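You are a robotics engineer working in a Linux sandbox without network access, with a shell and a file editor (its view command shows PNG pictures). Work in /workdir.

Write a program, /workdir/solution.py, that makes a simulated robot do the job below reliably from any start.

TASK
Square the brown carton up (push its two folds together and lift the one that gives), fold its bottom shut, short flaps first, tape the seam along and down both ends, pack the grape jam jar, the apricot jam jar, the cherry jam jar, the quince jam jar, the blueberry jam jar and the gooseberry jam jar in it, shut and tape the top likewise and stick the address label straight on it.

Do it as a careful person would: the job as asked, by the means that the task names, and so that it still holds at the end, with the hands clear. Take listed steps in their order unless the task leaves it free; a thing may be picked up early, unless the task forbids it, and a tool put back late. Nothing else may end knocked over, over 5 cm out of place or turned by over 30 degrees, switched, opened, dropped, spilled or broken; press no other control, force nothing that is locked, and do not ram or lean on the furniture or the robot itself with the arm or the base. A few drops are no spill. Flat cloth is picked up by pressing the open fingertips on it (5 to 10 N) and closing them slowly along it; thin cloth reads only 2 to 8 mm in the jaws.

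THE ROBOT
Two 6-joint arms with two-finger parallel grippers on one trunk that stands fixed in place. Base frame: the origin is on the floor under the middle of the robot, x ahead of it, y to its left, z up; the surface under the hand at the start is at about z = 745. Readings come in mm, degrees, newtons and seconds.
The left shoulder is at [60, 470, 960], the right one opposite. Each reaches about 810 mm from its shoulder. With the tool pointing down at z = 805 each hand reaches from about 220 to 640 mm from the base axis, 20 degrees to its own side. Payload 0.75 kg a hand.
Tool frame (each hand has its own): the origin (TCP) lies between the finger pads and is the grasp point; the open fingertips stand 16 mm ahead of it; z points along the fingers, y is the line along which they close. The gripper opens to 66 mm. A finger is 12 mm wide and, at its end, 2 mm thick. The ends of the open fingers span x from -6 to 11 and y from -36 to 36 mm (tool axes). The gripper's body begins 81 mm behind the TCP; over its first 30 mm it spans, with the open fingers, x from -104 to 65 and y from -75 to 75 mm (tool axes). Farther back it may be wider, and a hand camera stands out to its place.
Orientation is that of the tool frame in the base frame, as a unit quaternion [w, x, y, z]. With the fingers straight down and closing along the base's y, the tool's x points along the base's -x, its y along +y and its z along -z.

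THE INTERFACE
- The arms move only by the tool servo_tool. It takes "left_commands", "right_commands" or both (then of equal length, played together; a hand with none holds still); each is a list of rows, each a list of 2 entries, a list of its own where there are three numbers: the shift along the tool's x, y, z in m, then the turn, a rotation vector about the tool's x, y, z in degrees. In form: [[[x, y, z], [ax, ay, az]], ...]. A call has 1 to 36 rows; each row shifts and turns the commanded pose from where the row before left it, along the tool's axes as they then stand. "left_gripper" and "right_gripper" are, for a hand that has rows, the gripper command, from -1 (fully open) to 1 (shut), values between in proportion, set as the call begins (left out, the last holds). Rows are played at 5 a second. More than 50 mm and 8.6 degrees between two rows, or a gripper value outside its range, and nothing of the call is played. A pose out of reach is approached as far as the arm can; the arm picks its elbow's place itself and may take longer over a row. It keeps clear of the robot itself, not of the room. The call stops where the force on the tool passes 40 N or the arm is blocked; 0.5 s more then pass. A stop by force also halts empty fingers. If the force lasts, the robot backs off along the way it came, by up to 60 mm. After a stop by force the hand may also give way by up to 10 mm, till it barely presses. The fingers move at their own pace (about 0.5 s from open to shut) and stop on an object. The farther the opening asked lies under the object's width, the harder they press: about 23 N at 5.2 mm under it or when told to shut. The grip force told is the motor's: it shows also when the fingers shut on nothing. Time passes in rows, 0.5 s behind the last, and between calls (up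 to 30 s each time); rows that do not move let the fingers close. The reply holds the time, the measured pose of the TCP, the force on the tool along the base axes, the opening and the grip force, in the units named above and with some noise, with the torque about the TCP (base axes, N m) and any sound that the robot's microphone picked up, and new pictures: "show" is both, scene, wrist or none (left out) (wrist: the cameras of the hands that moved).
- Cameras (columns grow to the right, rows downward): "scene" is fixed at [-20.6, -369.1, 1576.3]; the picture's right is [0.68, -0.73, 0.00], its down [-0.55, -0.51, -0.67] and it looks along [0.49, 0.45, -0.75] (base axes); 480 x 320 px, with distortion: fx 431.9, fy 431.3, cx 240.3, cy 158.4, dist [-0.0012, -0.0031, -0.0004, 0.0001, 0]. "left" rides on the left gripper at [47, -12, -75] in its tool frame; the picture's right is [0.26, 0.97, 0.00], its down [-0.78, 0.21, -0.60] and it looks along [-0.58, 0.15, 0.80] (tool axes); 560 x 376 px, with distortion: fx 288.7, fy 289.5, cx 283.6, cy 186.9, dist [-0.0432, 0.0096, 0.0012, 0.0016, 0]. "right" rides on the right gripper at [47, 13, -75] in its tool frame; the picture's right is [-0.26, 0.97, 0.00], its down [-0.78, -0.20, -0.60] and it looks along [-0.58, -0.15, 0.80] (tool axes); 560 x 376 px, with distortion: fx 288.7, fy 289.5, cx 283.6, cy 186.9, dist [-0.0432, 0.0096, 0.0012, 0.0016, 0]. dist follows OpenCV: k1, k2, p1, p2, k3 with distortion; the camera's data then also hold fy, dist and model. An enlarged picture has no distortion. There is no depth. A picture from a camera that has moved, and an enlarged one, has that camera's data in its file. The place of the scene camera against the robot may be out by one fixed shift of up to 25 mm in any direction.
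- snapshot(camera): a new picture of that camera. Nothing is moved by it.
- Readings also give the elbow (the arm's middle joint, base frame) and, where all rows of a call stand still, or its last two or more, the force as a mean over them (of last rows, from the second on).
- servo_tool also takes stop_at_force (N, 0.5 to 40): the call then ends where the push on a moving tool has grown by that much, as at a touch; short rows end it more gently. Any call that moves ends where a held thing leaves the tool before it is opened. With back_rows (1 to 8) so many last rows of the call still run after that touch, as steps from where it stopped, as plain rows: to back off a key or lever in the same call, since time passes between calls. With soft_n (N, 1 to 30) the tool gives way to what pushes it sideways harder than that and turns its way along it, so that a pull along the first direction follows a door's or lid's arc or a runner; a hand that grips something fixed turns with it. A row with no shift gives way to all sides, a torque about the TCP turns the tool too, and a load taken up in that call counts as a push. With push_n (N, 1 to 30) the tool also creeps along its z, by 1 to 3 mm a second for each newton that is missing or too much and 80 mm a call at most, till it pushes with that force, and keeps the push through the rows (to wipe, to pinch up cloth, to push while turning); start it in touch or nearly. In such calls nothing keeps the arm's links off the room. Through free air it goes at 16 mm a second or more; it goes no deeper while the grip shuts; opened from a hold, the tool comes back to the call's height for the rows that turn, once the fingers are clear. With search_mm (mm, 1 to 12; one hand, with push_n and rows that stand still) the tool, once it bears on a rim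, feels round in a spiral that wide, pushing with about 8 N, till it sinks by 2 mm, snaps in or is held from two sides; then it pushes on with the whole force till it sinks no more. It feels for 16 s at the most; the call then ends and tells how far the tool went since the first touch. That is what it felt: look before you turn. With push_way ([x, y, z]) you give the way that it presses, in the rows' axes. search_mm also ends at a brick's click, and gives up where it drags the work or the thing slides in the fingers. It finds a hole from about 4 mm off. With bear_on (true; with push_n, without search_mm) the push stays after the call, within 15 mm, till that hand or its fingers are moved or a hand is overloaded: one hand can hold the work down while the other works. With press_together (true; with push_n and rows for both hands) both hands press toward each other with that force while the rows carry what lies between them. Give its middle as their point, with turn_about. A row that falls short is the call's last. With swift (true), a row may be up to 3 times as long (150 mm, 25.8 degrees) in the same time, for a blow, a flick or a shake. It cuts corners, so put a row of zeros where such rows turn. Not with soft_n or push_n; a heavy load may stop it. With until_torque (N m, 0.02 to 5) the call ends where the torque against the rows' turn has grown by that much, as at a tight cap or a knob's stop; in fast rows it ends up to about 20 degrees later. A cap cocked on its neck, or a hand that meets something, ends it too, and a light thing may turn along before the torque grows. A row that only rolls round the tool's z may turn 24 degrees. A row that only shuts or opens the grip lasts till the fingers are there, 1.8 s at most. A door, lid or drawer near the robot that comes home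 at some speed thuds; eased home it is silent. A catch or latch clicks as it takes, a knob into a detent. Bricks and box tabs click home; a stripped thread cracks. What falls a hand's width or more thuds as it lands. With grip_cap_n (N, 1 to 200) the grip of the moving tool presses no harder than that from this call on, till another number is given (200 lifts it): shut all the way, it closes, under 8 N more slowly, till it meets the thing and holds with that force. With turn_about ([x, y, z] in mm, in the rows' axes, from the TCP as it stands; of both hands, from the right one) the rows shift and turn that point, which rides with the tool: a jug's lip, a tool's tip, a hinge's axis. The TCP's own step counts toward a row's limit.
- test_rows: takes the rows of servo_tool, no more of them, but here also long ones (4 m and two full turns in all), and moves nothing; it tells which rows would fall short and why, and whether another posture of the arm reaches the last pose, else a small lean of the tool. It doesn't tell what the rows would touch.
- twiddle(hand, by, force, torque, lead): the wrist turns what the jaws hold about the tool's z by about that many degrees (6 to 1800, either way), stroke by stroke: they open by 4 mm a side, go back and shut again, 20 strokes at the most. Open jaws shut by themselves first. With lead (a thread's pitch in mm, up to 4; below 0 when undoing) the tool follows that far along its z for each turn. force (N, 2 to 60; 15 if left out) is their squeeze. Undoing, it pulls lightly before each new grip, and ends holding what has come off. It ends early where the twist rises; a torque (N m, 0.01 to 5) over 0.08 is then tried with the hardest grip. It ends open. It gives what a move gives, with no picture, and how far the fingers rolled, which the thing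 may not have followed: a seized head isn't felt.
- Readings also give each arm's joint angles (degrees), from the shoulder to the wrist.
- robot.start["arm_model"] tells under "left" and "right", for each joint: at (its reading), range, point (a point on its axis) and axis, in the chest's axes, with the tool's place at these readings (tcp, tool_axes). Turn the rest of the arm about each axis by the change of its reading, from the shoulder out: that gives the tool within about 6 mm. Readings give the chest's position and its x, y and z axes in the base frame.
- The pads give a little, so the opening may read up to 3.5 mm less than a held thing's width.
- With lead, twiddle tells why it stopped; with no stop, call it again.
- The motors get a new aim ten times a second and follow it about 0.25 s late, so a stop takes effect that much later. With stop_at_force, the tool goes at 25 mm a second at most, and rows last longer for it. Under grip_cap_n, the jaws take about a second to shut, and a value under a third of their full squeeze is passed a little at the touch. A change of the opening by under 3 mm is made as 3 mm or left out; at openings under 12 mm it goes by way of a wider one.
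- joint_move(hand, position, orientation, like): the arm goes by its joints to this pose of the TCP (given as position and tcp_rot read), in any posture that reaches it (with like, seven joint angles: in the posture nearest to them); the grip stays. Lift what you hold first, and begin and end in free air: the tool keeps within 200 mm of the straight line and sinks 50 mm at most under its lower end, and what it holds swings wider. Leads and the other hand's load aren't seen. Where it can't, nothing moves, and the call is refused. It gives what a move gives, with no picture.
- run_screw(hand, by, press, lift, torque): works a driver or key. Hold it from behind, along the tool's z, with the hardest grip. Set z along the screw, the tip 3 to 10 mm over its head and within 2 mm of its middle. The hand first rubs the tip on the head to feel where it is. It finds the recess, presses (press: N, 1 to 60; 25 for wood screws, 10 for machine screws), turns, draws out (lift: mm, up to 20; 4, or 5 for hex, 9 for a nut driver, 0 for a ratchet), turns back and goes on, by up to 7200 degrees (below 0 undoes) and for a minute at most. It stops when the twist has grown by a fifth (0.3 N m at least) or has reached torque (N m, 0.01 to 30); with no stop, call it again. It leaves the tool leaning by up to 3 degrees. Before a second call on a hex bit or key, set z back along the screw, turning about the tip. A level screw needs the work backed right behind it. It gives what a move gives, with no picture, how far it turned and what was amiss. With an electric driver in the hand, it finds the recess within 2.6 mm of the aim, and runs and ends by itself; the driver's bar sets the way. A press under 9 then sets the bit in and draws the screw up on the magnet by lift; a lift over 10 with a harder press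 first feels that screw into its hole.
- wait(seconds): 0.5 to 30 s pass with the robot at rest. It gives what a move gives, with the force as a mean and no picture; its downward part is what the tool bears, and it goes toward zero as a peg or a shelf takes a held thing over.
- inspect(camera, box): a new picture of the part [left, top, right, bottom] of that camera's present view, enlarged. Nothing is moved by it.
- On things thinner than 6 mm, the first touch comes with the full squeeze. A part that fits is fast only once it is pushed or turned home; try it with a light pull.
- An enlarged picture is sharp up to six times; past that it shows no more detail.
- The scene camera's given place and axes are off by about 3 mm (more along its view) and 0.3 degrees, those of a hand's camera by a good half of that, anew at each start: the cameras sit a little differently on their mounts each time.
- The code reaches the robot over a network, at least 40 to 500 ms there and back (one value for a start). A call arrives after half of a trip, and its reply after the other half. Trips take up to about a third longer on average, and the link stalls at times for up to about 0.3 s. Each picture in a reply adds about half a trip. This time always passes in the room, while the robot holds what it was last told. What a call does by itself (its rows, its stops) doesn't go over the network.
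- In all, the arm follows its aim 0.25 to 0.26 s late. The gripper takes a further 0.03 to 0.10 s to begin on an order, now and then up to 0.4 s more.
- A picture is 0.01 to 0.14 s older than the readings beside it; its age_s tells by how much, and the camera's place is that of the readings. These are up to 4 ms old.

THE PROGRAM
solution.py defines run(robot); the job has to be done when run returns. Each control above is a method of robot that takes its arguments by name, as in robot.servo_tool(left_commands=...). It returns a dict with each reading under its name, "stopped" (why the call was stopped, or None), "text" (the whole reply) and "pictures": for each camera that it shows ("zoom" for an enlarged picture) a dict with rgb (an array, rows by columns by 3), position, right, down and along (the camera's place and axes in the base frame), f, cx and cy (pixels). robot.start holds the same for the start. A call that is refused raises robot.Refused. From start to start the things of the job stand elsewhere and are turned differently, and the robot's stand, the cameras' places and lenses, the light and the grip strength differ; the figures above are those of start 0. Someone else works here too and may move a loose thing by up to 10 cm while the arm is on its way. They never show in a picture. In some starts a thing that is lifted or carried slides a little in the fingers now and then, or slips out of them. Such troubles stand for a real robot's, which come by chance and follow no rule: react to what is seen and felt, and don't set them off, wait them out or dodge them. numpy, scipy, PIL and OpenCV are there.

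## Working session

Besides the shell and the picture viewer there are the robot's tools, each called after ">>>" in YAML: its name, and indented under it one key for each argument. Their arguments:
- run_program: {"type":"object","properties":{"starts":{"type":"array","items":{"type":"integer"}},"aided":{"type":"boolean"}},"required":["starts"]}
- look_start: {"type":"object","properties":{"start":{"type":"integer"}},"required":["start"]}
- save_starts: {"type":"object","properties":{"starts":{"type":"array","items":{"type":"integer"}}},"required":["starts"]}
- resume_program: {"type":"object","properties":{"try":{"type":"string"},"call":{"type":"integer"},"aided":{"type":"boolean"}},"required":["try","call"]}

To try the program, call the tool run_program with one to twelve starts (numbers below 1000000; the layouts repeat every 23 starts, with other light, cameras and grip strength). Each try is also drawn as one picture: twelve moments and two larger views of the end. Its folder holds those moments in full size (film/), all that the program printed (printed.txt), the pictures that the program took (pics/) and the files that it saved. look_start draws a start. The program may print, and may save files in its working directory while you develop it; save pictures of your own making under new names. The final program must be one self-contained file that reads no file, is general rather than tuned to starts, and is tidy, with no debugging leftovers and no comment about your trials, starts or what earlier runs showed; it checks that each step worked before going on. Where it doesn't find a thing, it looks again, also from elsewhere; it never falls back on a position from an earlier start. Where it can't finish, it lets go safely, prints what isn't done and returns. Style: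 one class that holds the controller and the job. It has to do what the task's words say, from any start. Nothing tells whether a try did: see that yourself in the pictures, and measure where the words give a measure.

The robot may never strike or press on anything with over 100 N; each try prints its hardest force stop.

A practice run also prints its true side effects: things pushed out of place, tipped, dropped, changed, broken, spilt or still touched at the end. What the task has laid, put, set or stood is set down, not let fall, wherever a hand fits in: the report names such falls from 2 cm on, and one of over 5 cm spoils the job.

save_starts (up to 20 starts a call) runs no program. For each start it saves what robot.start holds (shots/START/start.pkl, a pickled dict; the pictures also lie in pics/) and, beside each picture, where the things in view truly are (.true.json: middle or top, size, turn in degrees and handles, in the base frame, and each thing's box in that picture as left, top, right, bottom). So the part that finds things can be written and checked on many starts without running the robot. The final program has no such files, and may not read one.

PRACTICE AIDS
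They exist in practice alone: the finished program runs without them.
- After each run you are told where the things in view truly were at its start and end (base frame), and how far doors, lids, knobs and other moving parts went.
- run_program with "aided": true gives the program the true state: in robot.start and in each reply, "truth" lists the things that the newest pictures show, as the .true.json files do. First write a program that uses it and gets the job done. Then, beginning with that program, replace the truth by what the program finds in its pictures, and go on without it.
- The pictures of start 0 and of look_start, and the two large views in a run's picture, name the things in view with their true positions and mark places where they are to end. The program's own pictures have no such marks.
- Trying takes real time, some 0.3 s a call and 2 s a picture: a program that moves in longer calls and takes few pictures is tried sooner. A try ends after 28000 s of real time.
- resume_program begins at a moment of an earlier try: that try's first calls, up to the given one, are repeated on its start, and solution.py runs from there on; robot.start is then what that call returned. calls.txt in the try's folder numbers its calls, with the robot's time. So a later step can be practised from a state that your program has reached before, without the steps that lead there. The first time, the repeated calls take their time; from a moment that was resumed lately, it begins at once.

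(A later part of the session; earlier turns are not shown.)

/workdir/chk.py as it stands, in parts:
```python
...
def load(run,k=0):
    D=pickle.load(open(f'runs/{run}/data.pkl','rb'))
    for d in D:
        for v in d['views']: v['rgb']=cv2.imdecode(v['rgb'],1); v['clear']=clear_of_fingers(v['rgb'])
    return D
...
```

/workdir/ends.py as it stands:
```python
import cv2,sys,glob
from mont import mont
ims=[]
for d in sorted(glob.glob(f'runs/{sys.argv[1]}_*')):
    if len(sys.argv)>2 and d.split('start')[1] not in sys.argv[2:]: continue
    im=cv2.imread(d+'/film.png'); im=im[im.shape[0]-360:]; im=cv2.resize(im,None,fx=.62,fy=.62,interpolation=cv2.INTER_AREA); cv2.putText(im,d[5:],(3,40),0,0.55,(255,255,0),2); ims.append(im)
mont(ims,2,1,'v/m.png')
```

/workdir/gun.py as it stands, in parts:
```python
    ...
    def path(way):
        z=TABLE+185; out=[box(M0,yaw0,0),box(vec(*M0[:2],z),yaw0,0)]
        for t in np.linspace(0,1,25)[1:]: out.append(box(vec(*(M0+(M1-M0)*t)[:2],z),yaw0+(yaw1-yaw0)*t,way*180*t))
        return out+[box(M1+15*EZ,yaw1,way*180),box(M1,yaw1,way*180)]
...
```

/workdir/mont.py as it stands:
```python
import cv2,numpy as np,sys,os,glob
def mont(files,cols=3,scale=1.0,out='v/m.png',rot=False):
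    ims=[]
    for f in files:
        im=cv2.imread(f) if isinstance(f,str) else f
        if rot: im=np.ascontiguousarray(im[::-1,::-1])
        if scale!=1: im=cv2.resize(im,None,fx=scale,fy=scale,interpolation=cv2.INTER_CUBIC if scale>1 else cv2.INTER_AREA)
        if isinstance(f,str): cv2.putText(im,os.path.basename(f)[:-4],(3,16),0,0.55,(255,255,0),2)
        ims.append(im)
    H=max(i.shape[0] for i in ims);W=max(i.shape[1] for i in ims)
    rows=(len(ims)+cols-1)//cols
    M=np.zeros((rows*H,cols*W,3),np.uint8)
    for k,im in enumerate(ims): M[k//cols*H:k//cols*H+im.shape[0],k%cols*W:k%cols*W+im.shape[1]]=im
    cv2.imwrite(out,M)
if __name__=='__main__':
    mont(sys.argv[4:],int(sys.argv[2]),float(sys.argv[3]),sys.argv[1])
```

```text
truly, at the start (base frame, mm): grape jam jar middle [409.0, 277.0, 783.0], turned 100.0 degrees; brown carton inside top [331.0, -66.0, 818.0], turned -17.0 degrees; apricot jam jar middle [407.0, 367.0, 783.0], turned 78.0 degrees; cherry jam jar middle [321.0, 275.0, 783.0], turned 112.0 degrees; quince jam jar middle [319.0, 365.0, 783.0], turned 87.0 degrees; gooseberry jam jar middle [231.0, 363.0, 783.0], turned 104.0 degrees; address label middle [484.0, -313.0, 820.0], turned -103.0 degrees; brown carton left wall middle [314.0, -17.0, 753.0], turned to 2.0 degrees (shut 90.0, open 0.0); brown carton left top flap middle [337.0, 60.0, 753.0], turned to 0.0 degrees (shut 90.0, open 0.0); brown carton left bottom flap middle [291.0, -93.0, 753.0], turned to 0.0 degrees (shut 90.0, open 0.0); brown carton front top flap middle [367.0, 54.0, 747.0], turned to 0.0 degrees (shut 90.0, open 0.0); brown carton front bottom flap middle [319.0, -106.0, 747.0], turned to 0.0 degrees (shut 90.0, open 0.0); brown carton back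 wall middle [477.0, -66.0, 756.0], turned to 178.0 degrees (shut 90.0, open 0.0); brown carton back top flap middle [501.0, 14.0, 756.0], turned to 0.0 degrees (shut 90.0, open 0.0); brown carton back bottom flap middle [453.0, -147.0, 756.0], turned to 0.0 degrees (shut 90.0, open 0.0); jam jar board middle [320.0, 320.0, 750.0], turned 92.0 degrees
truly, at the end (base frame, mm): brown carton middle [375.0, 68.0, 795.0], turned -38.0 degrees; address label middle [305.0, -3.0, 845.0], turned -130.0 degrees; brown carton left top flap middle [276.0, 52.0, 839.0], turned to 89.9 degrees (shut 90.0, open 0.0); jam jar board middle [320.0, 320.0, 750.0], turned 91.0 degrees; brown carton front top flap middle [353.0, 39.0, 843.0], turned to 90.2 degrees (shut 90.0, open 0.0); brown carton back top flap middle [306.0, -15.0, 843.0], turned to 90.2 degrees (shut 90.0, open 0.0); brown carton left wall middle [249.0, 74.0, 795.0], turned to 91.5 degrees (shut 90.0, open 0.0); brown carton right top flap middle [382.0, -28.0, 839.0], turned to 89.9 degrees (shut 90.0, open 0.0); label feeder middle [510.0, -318.0, 782.0], turned -103.0 degrees; brown carton back wall middle [284.0, -44.0, 795.0], turned to 88.5 degrees (shut 90.0, open 0.0); brown carton right wall middle [410.0, -50.0, 795.0], turned to 91.5 degrees (shut 90.0, open 0.0); red tape gun middle [413.0, -520.0, 774.0], turned 0.0 degrees
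truly, parts that move: brown carton left wall turns from 90 (shut) to 0 (open) degrees: 2 at the start, 2 to 135 on the way, 91.5 at the end; brown carton left top flap turns from 90 (shut) to 0 (open) degrees: 0 at the start, -43.6 to 90 on the way, 89.9 at the end; brown carton left bottom flap turns from 90 (shut) to 0 (open) degrees: 0 at the start, -0.1 to 100.3 on the way, 89.7 at the end; brown carton front top flap turns from 90 (shut) to 0 (open) degrees: 0 at the start, -23.1 to 90.3 on the way, 90.2 at the end; brown carton front bottom flap turns from 90 (shut) to 0 (open) degrees: 0 at the start, -5.5 to 90.3 on the way, 90 at the end; brown carton back wall turns from 90 (shut) to 0 (open) degrees: 178 at the start, 45 to 178 on the way, 88.5 at the end; brown carton back top flap turns from 90 (shut) to 0 (open) degrees: 0 at the start, -0.5 to 90.3 on the way, 90.2 at the end; brown carton back bottom flap turns from 90 (shut) to 0 (open) degrees: 0 at the start, -11.6 to 90.3 on the way, 90 at the end
Trouble: stopped in row 5 (left hand): the held thing left the tool; the commanded pose is now the measured one
The parcel is done.

start 372: the program ran to its end; ended at 1391 s after 705 calls; force stops 0; side effects: none; picture: runs/166_start372/film.png
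truly, at the start (base frame, mm): grape jam jar middle [544.0, 383.0, 783.0], turned 126.0 degrees; brown carton inside top [317.0, -5.0, 818.0], turned 0.0 degrees; apricot jam jar middle [503.0, 463.0, 783.0], turned 104.0 degrees; cherry jam jar middle [467.0, 342.0, 783.0], turned 138.0 degrees; quince jam jar middle [425.0, 422.0, 783.0], turned 113.0 degrees; blueberry jam jar middle [389.0, 301.0, 783.0], turned 118.0 degrees; gooseberry jam jar middle [347.0, 381.0, 783.0], turned 130.0 degrees; address label middle [443.0, -176.0, 820.0], turned -87.0 degrees; brown carton left wall middle [286.0, 37.0, 753.0], turned to 2.0 degrees (shut 90.0, open 0.0); brown carton front bottom flap middle [317.0, -47.0, 747.0], turned to 0.0 degrees (shut 90.0, open 0.0); brown carton left bottom flap middle [287.0, -43.0, 753.0], turned to 0.0 degrees (shut 90.0, open 0.0); brown carton back wall middle [456.0, 38.0, 756.0], turned to 178.0 degrees (shut 90.0, open 0.0); brown carton back bottom flap middle [457.0, -46.0, 756.0], turned to 0.0 degrees (shut 90.0, open 0.0); brown carton left top flap middle [286.0, 116.0, 753.0], turned to 0.0 degrees (shut 90.0, open 0.0); brown carton front top flap middle [316.0, 121.0, 747.0], turned to 0.0 degrees (shut 90.0, open 0.0); brown carton back top flap middle [456.0, 121.0, 756.0], turned to 0.0 degrees (shut 90.0, open 0.0)
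truly, at the end (base frame, mm): brown carton middle [385.0, 76.0, 795.0], turned -34.0 degrees; address label middle [322.0, 0.0, 845.0], turned -125.0 degrees; brown carton left top flap middle [288.0, 53.0, 839.0], turned to 89.9 degrees (shut 90.0, open 0.0); brown carton front top flap middle [365.0, 46.0, 843.0], turned to 90.2 degrees (shut 90.0, open 0.0); red tape gun middle [381.0, -419.0, 774.0], turned -2.0 degrees; brown carton back top flap middle [322.0, -12.0, 843.0], turned to 90.2 degrees (shut 90.0, open 0.0); brown carton left wall middle [259.0, 74.0, 795.0], turned to 91.5 degrees (shut 90.0, open 0.0); label feeder middle [469.0, -175.0, 782.0], turned -87.0 degrees; brown carton right top flap middle [399.0, -19.0, 839.0], turned to 89.9 degrees (shut 90.0, open 0.0); brown carton back wall middle [302.0, -41.0, 795.0], turned to 88.5 degrees (shut 90.0, open 0.0); jam jar board middle [446.0, 382.0, 750.0], turned 118.0 degrees; brown carton right wall middle [428.0, -40.0, 795.0], turned to 91.5 degrees (shut 90.0, open 0.0)
truly, parts that move: brown carton left wall turns from 90 (shut) to 0 (open) degrees: 2 at the start, 2 to 135 on the way, 91.5 at the end; brown carton front bottom flap turns from 90 (shut) to 0 (open) degrees: 0 at the start, -5.7 to 90.3 on the way, 90 at the end; brown carton left bottom flap turns from 90 (shut) to 0 (open) degrees: 0 at the start, -3.5 to 98.4 on the way, 89.7 at the end; brown carton back wall turns from 90 (shut) to 0 (open) degrees: 178 at the start, 45 to 178 on the way, 88.5 at the end; brown carton back bottom flap turns from 90 (shut) to 0 (open) degrees: 0 at the start, -10.8 to 90.3 on the way, 90 at the end; brown carton left top flap turns from 90 (shut) to 0 (open) degrees: 0 at the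 start, -43 to 90 on the way, 89.9 at the end; brown carton front top flap turns from 90 (shut) to 0 (open) degrees: 0 at the start, -22.9 to 90.3 on the way, 90.2 at the end; brown carton back top flap turns from 90 (shut) to 0 (open) degrees: 0 at the start, -0.4 to 90.3 on the way, 90.2 at the end
Trouble: the quince isn't where it was
The parcel is done.

start 373: the program ran to its end; ended at 1666 s after 850 calls; force stops 0; side effects: none; picture: runs/166_start373/film.png
truly, at the start (base frame, mm): brown carton middle [298.0, -83.0, 747.0], turned -3.0 degrees; grape jam jar middle [245.0, 241.0, 783.0], turned -63.0 degrees; brown carton inside top [295.0, -125.0, 818.0], turned -3.0 degrees; apricot jam jar middle [274.0, 156.0, 783.0], turned -85.0 degrees; cherry jam jar middle [329.0, 269.0, 783.0], turned -51.0 degrees; quince jam jar middle [358.0, 184.0, 783.0], turned -76.0 degrees; blueberry jam jar middle [412.0, 298.0, 783.0], turned -71.0 degrees; gooseberry jam jar middle [441.0, 212.0, 783.0], turned -59.0 degrees; address label middle [411.0, -287.0, 820.0], turned -122.0 degrees; brown carton left wall middle [268.0, -82.0, 753.0], turned to 2.0 degrees (shut 90.0, open 0.0); brown carton left top flap middle [272.0, -2.0, 753.0], turned to 0.0 degrees (shut 90.0, open 0.0); brown carton front top flap middle [303.0, 0.0, 747.0], turned to 0.0 degrees (shut 90.0, open 0.0); brown carton left bottom flap middle [263.0, -161.0, 753.0], turned to 0.0 degrees (shut 90.0, open 0.0); brown carton front bottom flap middle [293.0, -167.0, 747.0], turned to 0.0 degrees (shut 90.0, open 0.0); jam jar board middle [343.0, 227.0, 750.0], turned -71.0 degrees; brown carton back wall middle [437.0, -92.0, 756.0], turned to 178.0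 degrees (shut 90.0, open 0.0)
truly, at the end (base frame, mm): brown carton middle [389.0, 49.0, 795.0], turned -37.0 degrees; address label middle [322.0, -19.0, 846.0], turned -127.0 degrees; label feeder middle [433.0, -301.0, 782.0], turned -122.0 degrees; brown carton back top flap middle [320.0, -34.0, 843.0], turned to 90.2 degrees (shut 90.0, open 0.0); jam jar board middle [343.0, 227.0, 750.0], turned -71.0 degrees; brown carton left top flap middle [290.0, 32.0, 839.0], turned to 89.9 degrees (shut 90.0, open 0.0); brown carton right top flap middle [397.0, -46.0, 839.0], turned to 89.9 degrees (shut 90.0, open 0.0); brown carton front top flap middle [367.0, 21.0, 843.0], turned to 90.2 degrees (shut 90.0, open 0.0); brown carton back wall middle [298.0, -63.0, 795.0], turned to 88.4 degrees (shut 90.0, open 0.0); brown carton left wall middle [263.0, 55.0, 795.0], turned to 91.6 degrees (shut 90.0, open 0.0); red tape gun middle [347.0, -496.0, 774.0], turned 0.0 degrees; brown carton right wall middle [424.0, -69.0, 795.0], turned to 91.6 degrees (shut 90.0, open 0.0)
truly, parts that move: brown carton left wall turns from 90 (shut) to 0 (open) degrees: 2 at the start, 2 to 135 on the way, 91.6 at the end; brown carton left top flap turns from 90 (shut) to 0 (open) degrees: 0 at the start, -43.4 to 90 on the way, 89.9 at the end; brown carton front top flap turns from 90 (shut) to 0 (open) degrees: 0 at the start, -23.3 to 90.3 on the way, 90.2 at the end; brown carton left bottom flap turns from 90 (shut) to 0 (open) degrees: 0 at the start, -0.8 to 101.3 on the way, 89.7 at the end; brown carton front bottom flap turns from 90 (shut) to 0 (open) degrees: 0 at the start, -2.3 to 90.3 on the way, 90 at the end; brown carton back wall turns from 90 (shut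) to 0 (open) degrees: 178 at the start, 45 to 178 on the way, 88.4 at the end; brown carton back top flap turns from 90 (shut) to 0 (open) degrees: 0 at the start, 0 to 90.3 on the way, 90.2 at the end; brown carton back bottom flap turns from 90 (shut) to 0 (open) degrees: 0 at the start, -14.5 to 90.3 on the way, 90 at the end
Trouble: the carton won't stay square
Trouble: the tape gun has slid in the jaws
The parcel is done.

start 374: the program ran to its end; ended at 1349 s after 711 calls; force stops 0; side effects: none; picture: runs/166_start374/film.png
truly, at the start (base frame, mm): brown carton middle [362.0, 123.0, 747.0], turned -70.0 degrees; grape jam jar middle [487.0, 352.0, 783.0], turned 67.0 degrees; brown carton inside top [323.0, 109.0, 818.0], turned -70.0 degrees; apricot jam jar middle [533.0, 429.0, 783.0], turned 45.0 degrees; cherry jam jar middle [411.0, 397.0, 783.0], turned 79.0 degrees; quince jam jar middle [457.0, 474.0, 783.0], turned 54.0 degrees; blueberry jam jar middle [336.0, 442.0, 783.0], turned 59.0 degrees; gooseberry jam jar middle [382.0, 519.0, 783.0], turned 71.0 degrees; address label middle [466.0, -175.0, 820.0], turned -91.0 degrees; brown carton back bottom flap middle [330.0, -37.0, 756.0], turned to 0.0 degrees (shut 90.0, open 0.0); brown carton front bottom flap middle [283.0, 95.0, 747.0], turned to 0.0 degrees (shut 90.0, open 0.0); brown carton left bottom flap middle [277.0, 125.0, 753.0], turned to 0.0 degrees (shut 90.0, open 0.0); brown carton right bottom flap middle [344.0, -64.0, 749.0], turned to -0.0 degrees (shut 90.0, open 0.0); brown carton back wall middle [409.0, -9.0, 756.0], turned to 178.0 degrees (shut 90.0, open 0.0); brown carton left wall middle [352.0, 152.0, 753.0], turned to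 2.0 degrees (shut 90.0, open 0.0); jam jar board middle [434.0, 436.0, 750.0], turned 59.0 degrees
truly, at the end (base frame, mm): brown carton middle [370.0, 81.0, 795.0], turned -34.0 degrees; address label middle [304.0, 3.0, 845.0], turned -125.0 degrees; brown carton left top flap middle [273.0, 60.0, 839.0], turned to 89.7 degrees (shut 90.0, open 0.0); red tape gun middle [400.0, -319.0, 774.0], turned 1.0 degrees; brown carton front top flap middle [350.0, 52.0, 843.0], turned to 90.0 degrees (shut 90.0, open 0.0); brown carton left wall middle [244.0, 80.0, 795.0], turned to 91.3 degrees (shut 90.0, open 0.0); brown carton back top flap middle [307.0, -6.0, 843.0], turned to 90.0 degrees (shut 90.0, open 0.0); brown carton right top flap middle [384.0, -14.0, 839.0], turned to 89.7 degrees (shut 90.0, open 0.0); label feeder middle [492.0, -175.0, 782.0], turned -91.0 degrees; brown carton back wall middle [287.0, -35.0, 795.0], turned to 88.7 degrees (shut 90.0, open 0.0); jam jar board middle [434.0, 436.0, 750.0], turned 59.0 degrees; brown carton right wall middle [413.0, -34.0, 795.0], turned to 91.3 degrees (shut 90.0, open 0.0)
truly, parts that move: brown carton back bottom flap turns from 90 (shut) to 0 (open) degrees: 0 at the start, -10.6 to 90.3 on the way, 90 at the end; brown carton front bottom flap turns from 90 (shut) to 0 (open) degrees: 0 at the start, -0.1 to 90.3 on the way, 90 at the end; brown carton left bottom flap turns from 90 (shut) to 0 (open) degrees: 0 at the start, -0.3 to 96.7 on the way, 89.7 at the end; brown carton right bottom flap turns from 90 (shut) to 0 (open) degrees: -0 at the start, -0.1 to 93.1 on the way, 89.7 at the end; brown carton back wall turns from 90 (shut) to 0 (open) degrees: 178 at the start, 45 to 178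 on the way, 88.7 at the end; brown carton left wall turns from 90 (shut) to 0 (open) degrees: 2 at the start, 2 to 135 on the way, 91.3 at the end; brown carton back top flap turns from 90 (shut) to 0 (open) degrees: 0 at the start, 0 to 90.3 on the way, 90 at the end; brown carton left top flap turns from 90 (shut) to 0 (open) degrees: 0 at the start, -43.6 to 90 on the way, 89.7 at the end
The parcel is done.

start 375: the program ran to its end; ended at 1520 s after 692 calls; force stops 0; side effects: none; picture: runs/166_start375/film.png
truly, at the start (base frame, mm): brown carton middle [395.0, 70.0, 747.0], turned -23.0 degrees; grape jam jar middle [443.0, 450.0, 783.0], turned -92.0 degrees; brown carton inside top [378.0, 31.0, 818.0], turned -23.0 degrees; apricot jam jar middle [427.0, 362.0, 783.0], turned -114.0 degrees; cherry jam jar middle [530.0, 434.0, 783.0], turned -80.0 degrees; quince jam jar middle [514.0, 346.0, 783.0], turned -105.0 degrees; blueberry jam jar middle [616.0, 419.0, 783.0], turned -100.0 degrees; gooseberry jam jar middle [600.0, 330.0, 783.0], turned -88.0 degrees; address label middle [519.0, -188.0, 820.0], turned -123.0 degrees; brown carton left bottom flap middle [336.0, 8.0, 753.0], turned to 0.0 degrees (shut 90.0, open 0.0); brown carton front bottom flap middle [362.0, -7.0, 747.0], turned to 0.0 degrees (shut 90.0, open 0.0); brown carton left wall middle [367.0, 82.0, 753.0], turned to 2.0 degrees (shut 90.0, open 0.0); brown carton back bottom flap middle [490.0, -63.0, 756.0], turned to 0.0 degrees (shut 90.0, open 0.0); brown carton left top flap middle [399.0, 155.0, 753.0], turned to 0.0 degrees (shut 90.0, open 0.0); brown carton back wall middle [524.0, 14.0, 756.0], turned to 178.0 degrees (shut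 90.0, open 0.0); brown carton front top flap middle [428.0, 147.0, 747.0], turned to 0.0 degrees (shut 90.0, open 0.0)
truly, at the end (base frame, mm): brown carton middle [386.0, 72.0, 795.0], turned -36.0 degrees; address label middle [320.0, -3.0, 845.0], turned -128.0 degrees; brown carton left top flap middle [288.0, 53.0, 839.0], turned to 89.9 degrees (shut 90.0, open 0.0); brown carton front top flap middle [365.0, 43.0, 843.0], turned to 90.2 degrees (shut 90.0, open 0.0); red tape gun middle [418.0, -406.0, 774.0], turned 6.0 degrees; brown carton back top flap middle [320.0, -14.0, 843.0], turned to 90.2 degrees (shut 90.0, open 0.0); brown carton left wall middle [260.0, 74.0, 795.0], turned to 91.3 degrees (shut 90.0, open 0.0); brown carton right top flap middle [396.0, -23.0, 839.0], turned to 89.9 degrees (shut 90.0, open 0.0); brown carton back wall middle [299.0, -42.0, 795.0], turned to 88.7 degrees (shut 90.0, open 0.0); brown carton right wall middle [425.0, -45.0, 795.0], turned to 91.3 degrees (shut 90.0, open 0.0); label feeder middle [541.0, -202.0, 782.0], turned -123.0 degrees
truly, parts that move: brown carton left bottom flap turns from 90 (shut) to 0 (open) degrees: 0 at the start, -2.4 to 92 on the way, 89.7 at the end; brown carton front bottom flap turns from 90 (shut) to 0 (open) degrees: 0 at the start, -5.7 to 90.3 on the way, 90 at the end; brown carton left wall turns from 90 (shut) to 0 (open) degrees: 2 at the start, 2 to 135 on the way, 91.3 at the end; brown carton back bottom flap turns from 90 (shut) to 0 (open) degrees: 0 at the start, -10.7 to 90.3 on the way, 90 at the end; brown carton left top flap turns from 90 (shut) to 0 (open) degrees: 0 at the start, -44.4 to 90 on the way, 89.9 at the end; brown carton back wall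 turns from 90 (shut) to 0 (open) degrees: 178 at the start, 45 to 178 on the way, 88.7 at the end; brown carton front top flap turns from 90 (shut) to 0 (open) degrees: 0 at the start, -23 to 90.3 on the way, 90.2 at the end; brown carton back top flap turns from 90 (shut) to 0 (open) degrees: 0 at the start, -7 to 90.3 on the way, 90.2 at the end
Trouble: the grape isn't where it was
The parcel is done.

start 376: the program ran to its end; ended at 1580 s after 728 calls; force stops 0; side effects: none; picture: runs/166_start376/film.png
truly, at the start (base frame, mm): grape jam jar middle [435.0, 336.0, 783.0], turned 14.0 degrees; brown carton inside top [320.0, 14.0, 818.0], turned -2.0 degrees; apricot jam jar middle [524.0, 345.0, 783.0], turned -8.0 degrees; cherry jam jar middle [425.0, 423.0, 783.0], turned 26.0 degrees; quince jam jar middle [515.0, 433.0, 783.0], turned 1.0 degrees; blueberry jam jar middle [416.0, 511.0, 783.0], turned 6.0 degrees; gooseberry jam jar middle [505.0, 520.0, 783.0], turned 18.0 degrees; address label middle [421.0, -208.0, 820.0], turned -81.0 degrees; brown carton left wall middle [291.0, 57.0, 753.0], turned to 2.0 degrees (shut 90.0, open 0.0); brown carton left top flap middle [294.0, 137.0, 753.0], turned to 0.0 degrees (shut 90.0, open 0.0); brown carton left bottom flap middle [289.0, -23.0, 753.0], turned to 0.0 degrees (shut 90.0, open 0.0); brown carton front top flap middle [324.0, 140.0, 747.0], turned to 0.0 degrees (shut 90.0, open 0.0); brown carton front bottom flap middle [319.0, -28.0, 747.0], turned to 0.0 degrees (shut 90.0, open 0.0); jam jar board middle [470.0, 428.0, 750.0], turned 6.0 degrees; brown carton back wall middle [461.0, 52.0, 756.0], turned to 178.0 degrees (shut 90.0, open 0.0);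 brown carton back top flap middle [464.0, 136.0, 756.0], turned to 0.0 degrees (shut 90.0, open 0.0)
truly, at the end (base frame, mm): brown carton middle [386.0, 65.0, 795.0], turned -35.0 degrees; address label middle [321.0, -10.0, 845.0], turned -127.0 degrees; brown carton left top flap middle [288.0, 44.0, 839.0], turned to 89.9 degrees (shut 90.0, open 0.0); brown carton front top flap middle [366.0, 36.0, 843.0], turned to 90.2 degrees (shut 90.0, open 0.0); label feeder middle [447.0, -204.0, 782.0], turned -81.0 degrees; brown carton back top flap middle [320.0, -21.0, 843.0], turned to 90.2 degrees (shut 90.0, open 0.0); brown carton left wall middle [260.0, 66.0, 795.0], turned to 91.8 degrees (shut 90.0, open 0.0); brown carton right top flap middle [398.0, -30.0, 839.0], turned to 89.9 degrees (shut 90.0, open 0.0); red tape gun middle [392.0, -436.0, 774.0], turned -21.0 degrees; brown carton back wall middle [300.0, -50.0, 795.0], turned to 88.2 degrees (shut 90.0, open 0.0); brown carton right wall middle [426.0, -51.0, 795.0], turned to 91.8 degrees (shut 90.0, open 0.0); jam jar board middle [470.0, 428.0, 750.0], turned 6.0 degrees
truly, parts that move: brown carton left wall turns from 90 (shut) to 0 (open) degrees: 2 at the start, 2 to 135 on the way, 91.8 at the end; brown carton left top flap turns from 90 (shut) to 0 (open) degrees: 0 at the start, -43.6 to 90.2 on the way, 89.9 at the end; brown carton left bottom flap turns from 90 (shut) to 0 (open) degrees: 0 at the start, -1.2 to 100.1 on the way, 89.7 at the end; brown carton front top flap turns from 90 (shut) to 0 (open) degrees: 0 at the start, -22.8 to 90.3 on the way, 90.2 at the end; brown carton front bottom flap turns from 90 (shut) to 0 (open) degrees: 0 at the start, -6.1 to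 90.3 on the way, 90 at the end; brown carton back wall turns from 90 (shut) to 0 (open) degrees: 178 at the start, 45 to 178 on the way, 88.2 at the end; brown carton back top flap turns from 90 (shut) to 0 (open) degrees: 0 at the start, -0.4 to 90.3 on the way, 90.2 at the end; brown carton back bottom flap turns from 90 (shut) to 0 (open) degrees: 0 at the start, -14.2 to 90.3 on the way, 90 at the end
Trouble: the blueberry isn't where it was
Trouble: stopped in row 6 (left hand): the held thing left the tool; the commanded pose is now the measured one
The parcel is done.

start 377: the program ran to its end; ended at 1633 s after 711 calls; force stops 0; side effects: none; picture: runs/166_start377/film.png
truly, at the start (base frame, mm): brown carton middle [343.0, 113.0, 747.0], turned -94.0 degrees; grape jam jar middle [406.0, 480.0, 783.0], turned -117.0 degrees; brown carton inside top [301.0, 116.0, 818.0], turned -94.0 degrees; apricot jam jar middle [355.0, 406.0, 783.0], turned -139.0 degrees; cherry jam jar middle [479.0, 430.0, 783.0], turned -105.0 degrees; quince jam jar middle [427.0, 356.0, 783.0], turned -130.0 degrees; blueberry jam jar middle [551.0, 379.0, 783.0], turned -125.0 degrees; gooseberry jam jar middle [499.0, 306.0, 783.0], turned -113.0 degrees; address label middle [457.0, -231.0, 820.0], turned -81.0 degrees; brown carton back bottom flap middle [249.0, -20.0, 756.0], turned to 0.0 degrees (shut 90.0, open 0.0); brown carton back wall middle [333.0, -26.0, 756.0], turned to 178.0 degrees (shut 90.0, open 0.0); brown carton front bottom flap middle [259.0, 119.0, 747.0], turned to 0.0 degrees (shut 90.0, open 0.0); brown carton right bottom flap middle [251.0, -51.0, 749.0], turned to -0.0 degrees (shut 90.0, open 0.0); brown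 carton left bottom flap middle [266.0, 149.0, 753.0], turned to 0.0 degrees (shut 90.0, open 0.0); brown carton right wall middle [331.0, -57.0, 749.0], turned to 2.0 degrees (shut 90.0, open 0.0); brown carton left wall middle [345.0, 143.0, 753.0], turned to 2.0 degrees (shut 90.0, open 0.0)
truly, at the end (base frame, mm): brown carton middle [380.0, 69.0, 795.0], turned -36.0 degrees; address label middle [314.0, -4.0, 845.0], turned -128.0 degrees; brown carton left top flap middle [282.0, 50.0, 839.0], turned to 89.9 degrees (shut 90.0, open 0.0); red tape gun middle [355.0, -434.0, 774.0], turned 19.0 degrees; brown carton front top flap middle [359.0, 40.0, 843.0], turned to 90.2 degrees (shut 90.0, open 0.0); brown carton back top flap middle [314.0, -17.0, 843.0], turned to 90.2 degrees (shut 90.0, open 0.0); label feeder middle [483.0, -227.0, 782.0], turned -81.0 degrees; brown carton left wall middle [254.0, 71.0, 795.0], turned to 91.4 degrees (shut 90.0, open 0.0); brown carton right top flap middle [391.0, -26.0, 839.0], turned to 89.9 degrees (shut 90.0, open 0.0); brown carton back wall middle [293.0, -45.0, 795.0], turned to 88.6 degrees (shut 90.0, open 0.0); jam jar board middle [453.0, 393.0, 750.0], turned -125.0 degrees; brown carton right wall middle [419.0, -48.0, 795.0], turned to 91.4 degrees (shut 90.0, open 0.0)
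truly, parts that move: brown carton back bottom flap turns from 90 (shut) to 0 (open) degrees: 0 at the start, -11.2 to 90.3 on the way, 90 at the end; brown carton back wall turns from 90 (shut) to 0 (open) degrees: 178 at the start, 45 to 178 on the way, 88.6 at the end; brown carton front bottom flap turns from 90 (shut) to 0 (open) degrees: 0 at the start, -6.1 to 90.3 on the way, 90 at the end; brown carton right bottom flap turns from 90 (shut) to 0 (open) degrees: -0 at the start, -0.1 to 93.9 on the way, 89.7 at the end; brown carton left bottom flap turns from 90 (shut) to 0 (open) degrees: 0 at the start, -1.2 to 99.4 on the way, 89.7 at the end; brown carton right wall turns from 90 (shut) to 0 (open) degrees: 2 at the start, 2 to 135 on the way, 91.4 at the end; brown carton left wall turns from 90 (shut) to 0 (open) degrees: 2 at the start, 2 to 135 on the way, 91.4 at the end; brown carton left top flap turns from 90 (shut) to 0 (open) degrees: 0 at the start, -44 to 90 on the way, 89.9 at the end
The parcel is done.

start 378: the program ran to its end; ended at 1526 s after 695 calls; force stops 0; side effects: none; picture: runs/166_start378/film.png
truly, at the start (base frame, mm): brown carton middle [381.0, 30.0, 747.0], turned -6.0 degrees; grape jam jar middle [361.0, 350.0, 783.0], turned -87.0 degrees; brown carton inside top [377.0, -12.0, 818.0], turned -6.0 degrees; apricot jam jar middle [352.0, 260.0, 783.0], turned -109.0 degrees; cherry jam jar middle [448.0, 342.0, 783.0], turned -75.0 degrees; quince jam jar middle [440.0, 252.0, 783.0], turned -100.0 degrees; blueberry jam jar middle [536.0, 333.0, 783.0], turned -95.0 degrees; gooseberry jam jar middle [527.0, 244.0, 783.0], turned -83.0 degrees; address label middle [454.0,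 -177.0, 820.0], turned -103.0 degrees; brown carton left bottom flap middle [343.0, -47.0, 753.0], turned to 0.0 degrees (shut 90.0, open 0.0); brown carton left wall middle [351.0, 33.0, 753.0], turned to 2.0 degrees (shut 90.0, open 0.0); brown carton front bottom flap middle [373.0, -54.0, 747.0], turned to 0.0 degrees (shut 90.0, open 0.0); brown carton left top flap middle [359.0, 112.0, 753.0], turned to 0.0 degrees (shut 90.0, open 0.0); jam jar board middle [444.0, 297.0, 750.0], turned -95.0 degrees; brown carton front top flap middle [390.0, 113.0, 747.0], turned to 0.0 degrees (shut 90.0, open 0.0); brown carton back bottom flap middle [512.0, -68.0, 756.0], turned to 0.0 degrees (shut 90.0, open 0.0)
truly, at the end (base frame, mm): brown carton middle [375.0, 74.0, 795.0], turned -36.0 degrees; address label middle [307.0, 3.0, 845.0], turned -127.0 degrees; brown carton left top flap middle [277.0, 55.0, 839.0], turned to 89.9 degrees (shut 90.0, open 0.0); red tape gun middle [351.0, -379.0, 774.0], turned -1.0 degrees; brown carton front top flap middle [354.0, 45.0, 843.0], turned to 90.2 degrees (shut 90.0, open 0.0); brown carton left wall middle [249.0, 77.0, 795.0], turned to 91.5 degrees (shut 90.0, open 0.0); brown carton back top flap middle [308.0, -11.0, 843.0], turned to 90.2 degrees (shut 90.0, open 0.0); brown carton right top flap middle [385.0, -21.0, 839.0], turned to 89.9 degrees (shut 90.0, open 0.0); jam jar board middle [444.0, 297.0, 750.0], turned -95.0 degrees; label feeder middle [479.0, -183.0, 782.0], turned -103.0 degrees; brown carton back wall middle [287.0, -40.0, 795.0], turned to 88.5 degrees (shut 90.0, open 0.0); brown carton right wall middle [413.0, -43.0, 795.0], turned to 91.5 degrees (shut 90.0, open 0.0)
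truly, parts that move: brown carton left bottom flap turns from 90 (shut) to 0 (open) degrees: 0 at the start, -0.4 to 98.5 on the way, 89.7 at the end; brown carton left wall turns from 90 (shut) to 0 (open) degrees: 2 at the start, 2 to 135 on the way, 91.5 at the end; brown carton front bottom flap turns from 90 (shut) to 0 (open) degrees: 0 at the start, -5.8 to 90.3 on the way, 90 at the end; brown carton left top flap turns from 90 (shut) to 0 (open) degrees: 0 at the start, -43.4 to 90 on the way, 89.9 at the end; brown carton front top flap turns from 90 (shut) to 0 (open) degrees: 0 at the start, -23.1 to 90.3 on the way, 90.2 at the end; brown carton back bottom flap turns from 90 (shut) to 0 (open) degrees: 0 at the start, -11.3 to 90.3 on the way, 90 at the end; brown carton back wall turns from 90 (shut) to 0 (open) degrees: 178 at the start, 45 to 178 on the way, 88.5 at the end; brown carton back top flap turns from 90 (shut) to 0 (open) degrees: 0 at the start, 0 to 90.3 on the way, 90.2 at the end
The parcel is done.

start 379: the program ran to its end; ended at 1535 s after 682 calls; force stops 0; side effects: none; picture: runs/166_start379/film.png
truly, at the start (base frame, mm): brown carton middle [308.0, 45.0, 747.0], turned 13.0 degrees; grape jam jar middle [426.0, 258.0, 783.0], turned 36.0 degrees; brown carton inside top [318.0, 4.0, 818.0], turned 13.0 degrees; apricot jam jar middle [506.0, 300.0, 783.0], turned 14.0 degrees; cherry jam jar middle [385.0, 336.0, 783.0], turned 48.0 degrees; quince jam jar middle [465.0, 378.0, 783.0], turned 23.0 degrees; blueberry jam jar middle [345.0, 414.0, 783.0], turned 28.0 degrees; gooseberry jam jar middle [424.0, 456.0, 783.0], turned 40.0 degrees; address label middle [474.0, -202.0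, 820.0], turned -107.0 degrees; brown carton left wall middle [279.0, 39.0, 753.0], turned to 2.0 degrees (shut 90.0, open 0.0); brown carton left bottom flap middle [297.0, -39.0, 753.0], turned to 0.0 degrees (shut 90.0, open 0.0); brown carton left top flap middle [260.0, 116.0, 753.0], turned to 0.0 degrees (shut 90.0, open 0.0); brown carton front bottom flap middle [327.0, -36.0, 747.0], turned to 0.0 degrees (shut 90.0, open 0.0); brown carton front top flap middle [289.0, 127.0, 747.0], turned to 0.0 degrees (shut 90.0, open 0.0); brown carton back wall middle [444.0, 77.0, 756.0], turned to 178.0 degrees (shut 90.0, open 0.0); brown carton back bottom flap middle [463.0, -4.0, 756.0], turned to 0.0 degrees (shut 90.0, open 0.0)
truly, at the end (base frame, mm): brown carton middle [285.0, -40.0, 795.0], turned 144.0 degrees; address label middle [306.0, 2.0, 845.0], turned -127.0 degrees; brown carton right top flap middle [276.0, 55.0, 839.0], turned to 89.8 degrees (shut 90.0, open 0.0); brown carton back top flap middle [352.0, 44.0, 843.0], turned to 90.2 degrees (shut 90.0, open 0.0); brown carton right wall middle [248.0, 77.0, 795.0], turned to 91.4 degrees (shut 90.0, open 0.0); red tape gun middle [403.0, -427.0, 774.0], turned 10.0 degrees; brown carton front top flap middle [307.0, -12.0, 843.0], turned to 90.2 degrees (shut 90.0, open 0.0); jam jar board middle [425.0, 357.0, 750.0], turned 28.0 degrees; brown carton back wall middle [374.0, 73.0, 795.0], turned to 88.6 degrees (shut 90.0, open 0.0); brown carton left top flap middle [383.0, -22.0, 839.0], turned to 89.8 degrees (shut 90.0, open 0.0); label feeder middle [499.0, -209.0, 782.0], turned -107.0 degrees; brown carton left wall middle [412.0, -44.0, 795.0], turned to 91.4 degrees (shut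 90.0, open 0.0)
truly, parts that move: brown carton left wall turns from 90 (shut) to 0 (open) degrees: 2 at the start, 2 to 135 on the way, 91.4 at the end; brown carton left bottom flap turns from 90 (shut) to 0 (open) degrees: 0 at the start, -0.7 to 93.1 on the way, 89.7 at the end; brown carton left top flap turns from 90 (shut) to 0 (open) degrees: 0 at the start, -53.5 to 93.6 on the way, 89.8 at the end; brown carton front bottom flap turns from 90 (shut) to 0 (open) degrees: 0 at the start, -0.2 to 90.3 on the way, 90 at the end; brown carton front top flap turns from 90 (shut) to 0 (open) degrees: 0 at the start, 0 to 90.3 on the way, 90.2 at the end; brown carton back wall turns from 90 (shut) to 0 (open) degrees: 178 at the start, 45 to 178 on the way, 88.6 at the end; brown carton back bottom flap turns from 90 (shut) to 0 (open) degrees: 0 at the start, -11.3 to 90.3 on the way, 90 at the end; brown carton back top flap turns from 90 (shut) to 0 (open) degrees: 0 at the start, -23.2 to 90.3 on the way, 90.2 at the end
Trouble: stopped in row 4 (left hand): the held thing left the tool; the commanded pose is now the measured one
The parcel is done.
```

```bash
cd /workdir; cmp final.py solution.py && cmp solution.py runs/166_start369/solution.py && echo same; python3 ends.py 166; cp v/m.png v/ends.png; python3 tapes.py 166; cp v/m.png v/tapes.png; python3 - <<'EOF'
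L=[l.split() for l in open('/workdir/runs/166_start369/calls.txt') if l[0].isdigit()]
k=''.join({'servo_tool':'s','snapshot':'P','joint_move':'J'}.get(l[3],'w') for l in L)
for i in range(0,len(k),100): print(i,L[i][1],k[i:i+100])
EOF
ls runs/166_start369/film
```

```text
same
runs/166_start368 [[(327, 330)], [(672, 675)]]
runs/166_start369 [[(96, 100), (402, 405)], [(765, 768), (861, 864)]]
runs/166_start370 [[(357, 360)], [(718, 721)]]
runs/166_start371 [[(355, 358)], [(734, 737)]]
runs/166_start372 [[(349, 352)], [(727, 730)]]
runs/166_start373 [[(521, 524)], [(871, 874)]]
runs/166_start374 [[(366, 369)], [(733, 736)]]
runs/166_start375 [[(347, 350)], [(715, 718)]]
runs/166_start376 [[(346, 349)], [(747, 750)]]
runs/166_start377 [[(382, 386)], [(734, 738)]]
runs/166_start378 [[(352, 356)], [(716, 719)]]
runs/166_start379 [[(334, 337)], [(705, 708)]]
0 1.6 JJJPJPJPJPJPJPJJPJJPJJPJJPJPJPJPJPJPJJPJJPJJPJPPJJPPsssssJJPPJJPPsssssJJPPJPJJPJJJPPsssssPsssssssssJ
100 222.8 JJsPPJJPPsssssssJsPPJJJPPssssswsJJJsJJsPPJJJJPPssssswsJJsJJsPPJPPsssssssJsPPJPPsssssssJsPPPPJPPsssss
200 450.7 sJsPPJPPssssssJsPPJJJJPPssssJsJJJsPPJJJPPssssJJsssssJJssssssJJssssJsPJPJJsPssssssJsPJPJJJsPsssssPssP
300 678.2 ssssssssssssssJJsssssssssssssssssssssPssPsssssJJsPPJPJJPJJJPPsssssssJJPPJJPPsssssssJsPPJJJJPPssssssJ
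400 913.7 JJsJsPPJPJPsssssssssPsssssssssPsJsPJPssssssPsssssssssPsJsPJPsssssssssPsssssssPsJsPJPssssssssPsssssss
500 1113.2 ssPsJsPJPssssssPsssssPsJsPJPssssssPsssssssssPsJsPPJPPssssssJsPPJPPssssssJsPPJJJJPPssssJsJJJsPPJJJPPs
600 1327.2 ssssssJJJssssJJssssssJJssssJsPJPJJsPssssPsssPsssssssssssssJJsssssssssssssssssssssPssJJPsssssJJJJsPPJ
700 1572.1 PJJPJPPJsssJssssJsPJPJJsPssssssPsssPssssssssssssssssJJsssssssssssssssssssssPssJJPsssssJJsPPJPJJPJPPJ
800 1802.7 PJJsPssssssPsJssssssssssJsJsPPPP
00_0s.png
01_48s.png
02_117s.png
03_172s.png
04_278s.png
05_434s.png
06_672s.png
07_874s.png
08_1077s.png
09_1259s.png
10_1552s.png
11_1873s.png
```

View /workdir/v/ends.png

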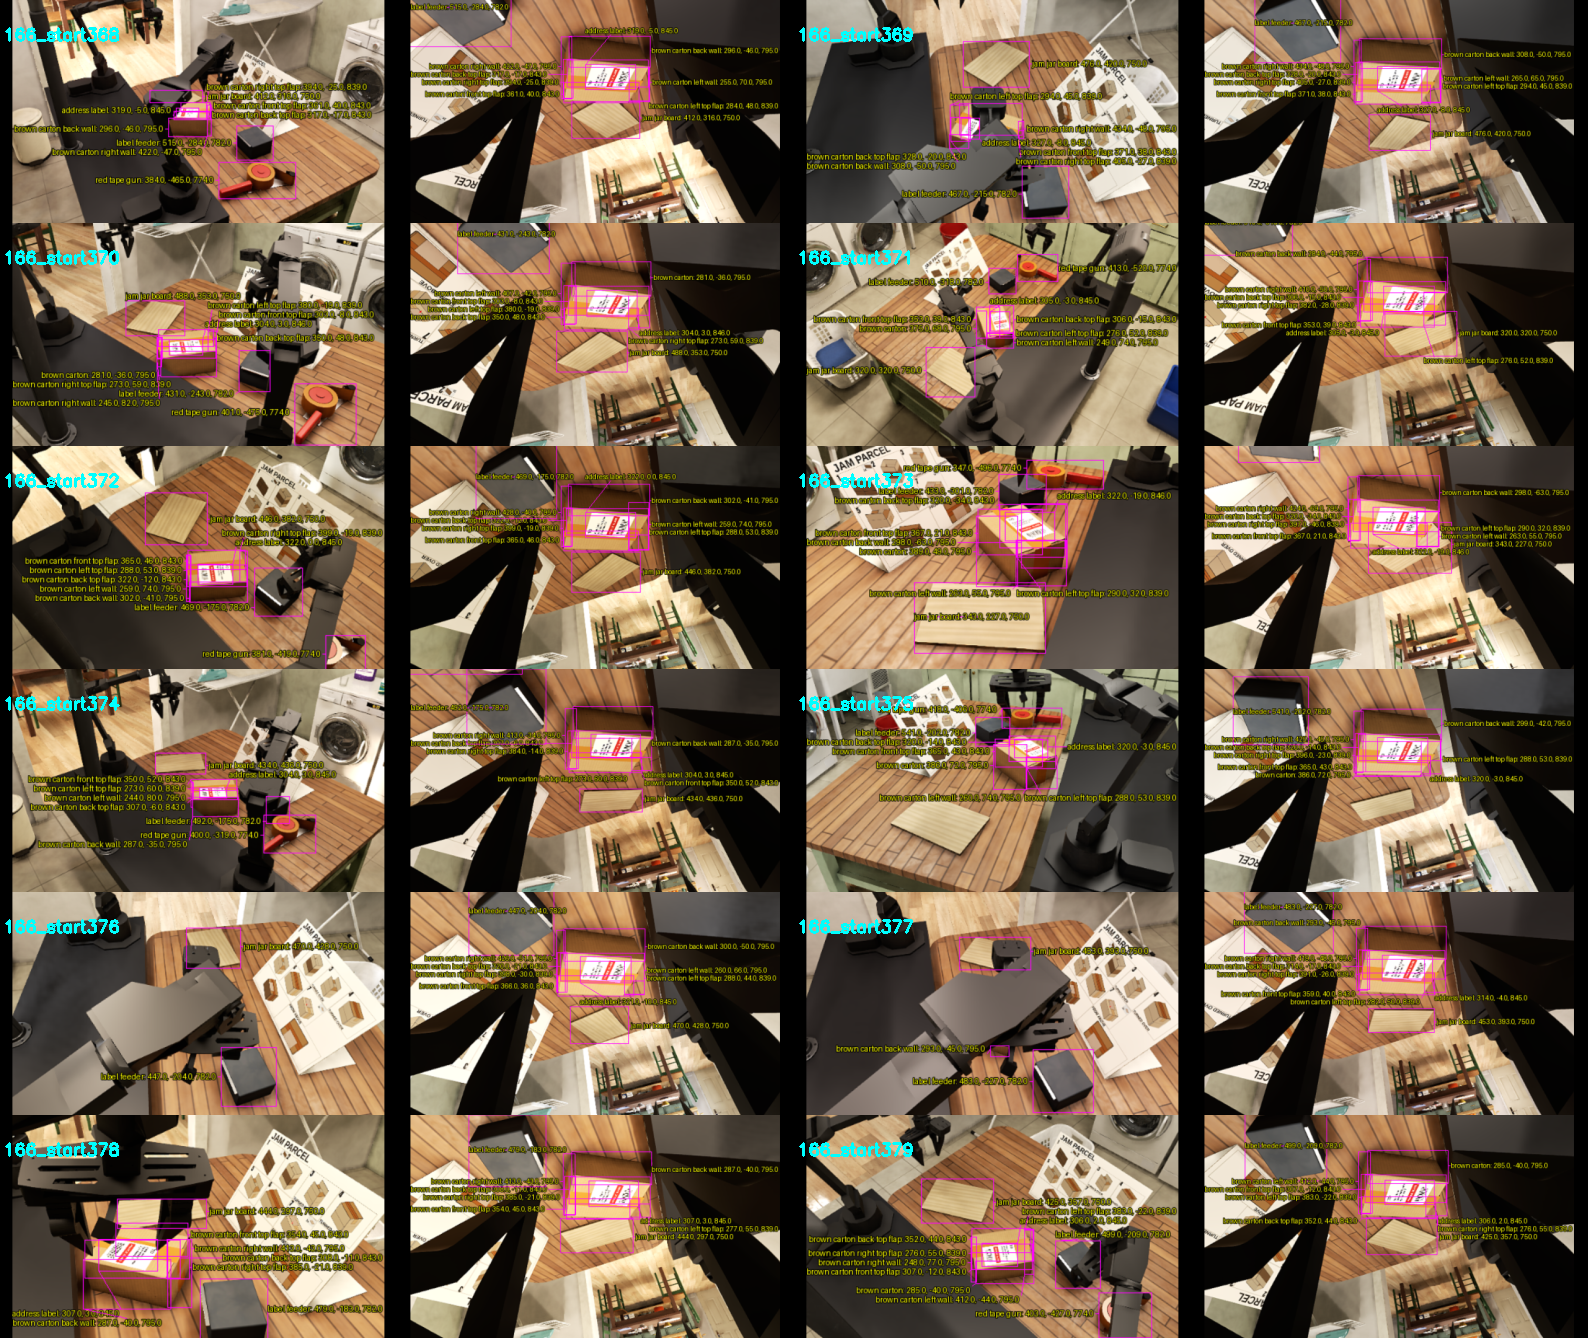

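View /workdir/v/tapes.png

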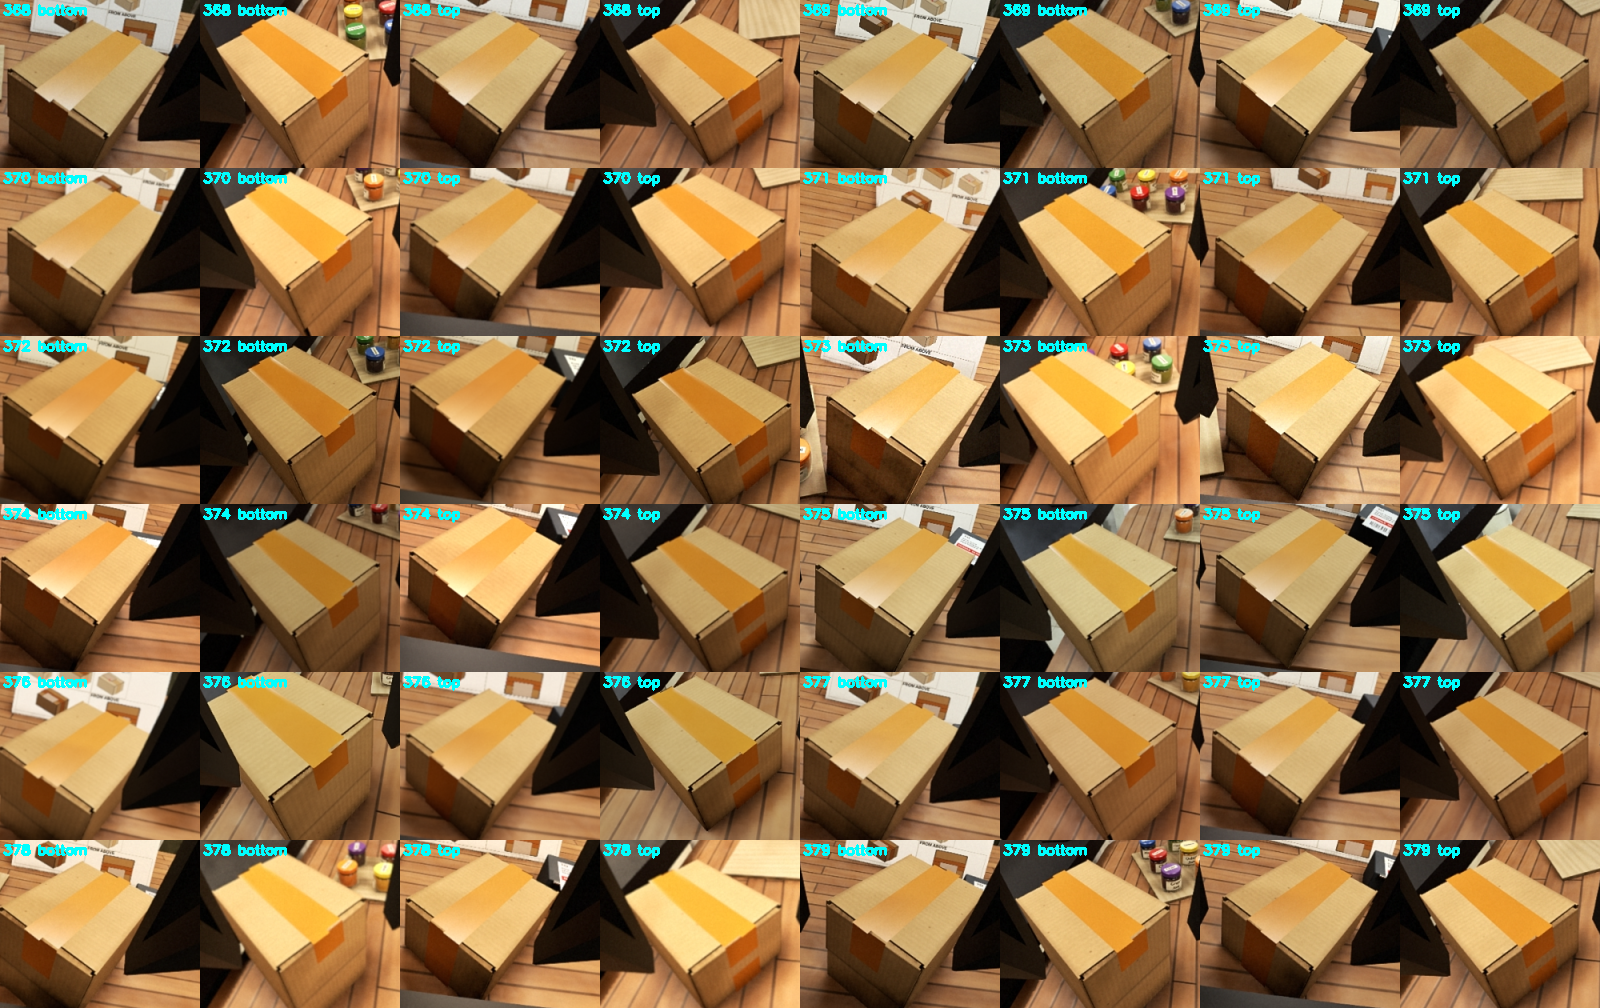

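```bash
cd /workdir; awk '$1>=56 && $1<=78 {printf "%s:%s:%s ", $1,$2,substr($4,1,4)}' runs/166_start369/calls.txt; echo; python3 - <<'EOF'
import glob,cv2,json,numpy as np,sys
sys.path.insert(0,'/workdir')
from mont import mont
num=lambda f:int(f.split('/')[-1].split('_')[0])
fs=[f for f in sorted(glob.glob('/workdir/runs/166_start369/pics/*.png'),key=num) if 76<=num(f)<=97]
ims=[]
for f in fs[-8:]:
    im=cv2.imread(f); cv2.putText(im,f.split('/')[-1],(3,14),0,0.5,(255,255,0),2); ims.append(cv2.resize(im,None,fx=.7,fy=.7))
    print(f.split('/')[-1],np.round(json.load(open(f[:-4]+'.json'))['position']))
mont(ims,4,1,'/workdir/v/m.png')
EOF
grep -nE "open\(|pickle|truth|imwrite|note|^import|^from|^class " solution.py; python3 /tmp/lint.py | head -8
```

```text
56:119.5:serv 57:122.0:serv 58:125.5:join 59:129.0:join 60:129.4:snap 61:129.9:snap 62:134.4:join 63:137.6:join 64:137.9:snap 65:138.4:snap 66:140.3:serv 67:142.1:serv 68:144.8:serv 69:146.6:serv 70:149.3:serv 71:152.4:join 72:155.9:join 73:156.3:snap 74:156.8:snap 75:159.4:join 76:159.8:snap 77:161.8:join 78:163.7:join 
077_left.png [ 274.  356. 1190.]
078_right.png [ 275. -359. 1189.]
082_left.png [560.  89. 898.]
083_right.png [ 359. -165.  835.]
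093_left.png [ 274.  356. 1193.]
094_right.png [ 276. -359. 1189.]
096_left.png [ 187.  234. 1127.]
2:from contextlib import suppress
3:from functools import cache, partial
4:from heapq import heappop, heappush
5:from itertools import cycle, product, takewhile
7:import cv2
8:import numpy as np
9:from scipy.spatial.transform import Rotation
996:class Packer:
class Packer 996
attr never read angle
no docstring __init__ 1002
no docstring steps 2504
no docstring planned 1513
prints:
2501 print("Trouble:", trouble)
2528 print("Not done: " + "; ".join(self.undone) if self.undone else "The parcel is done.")
```

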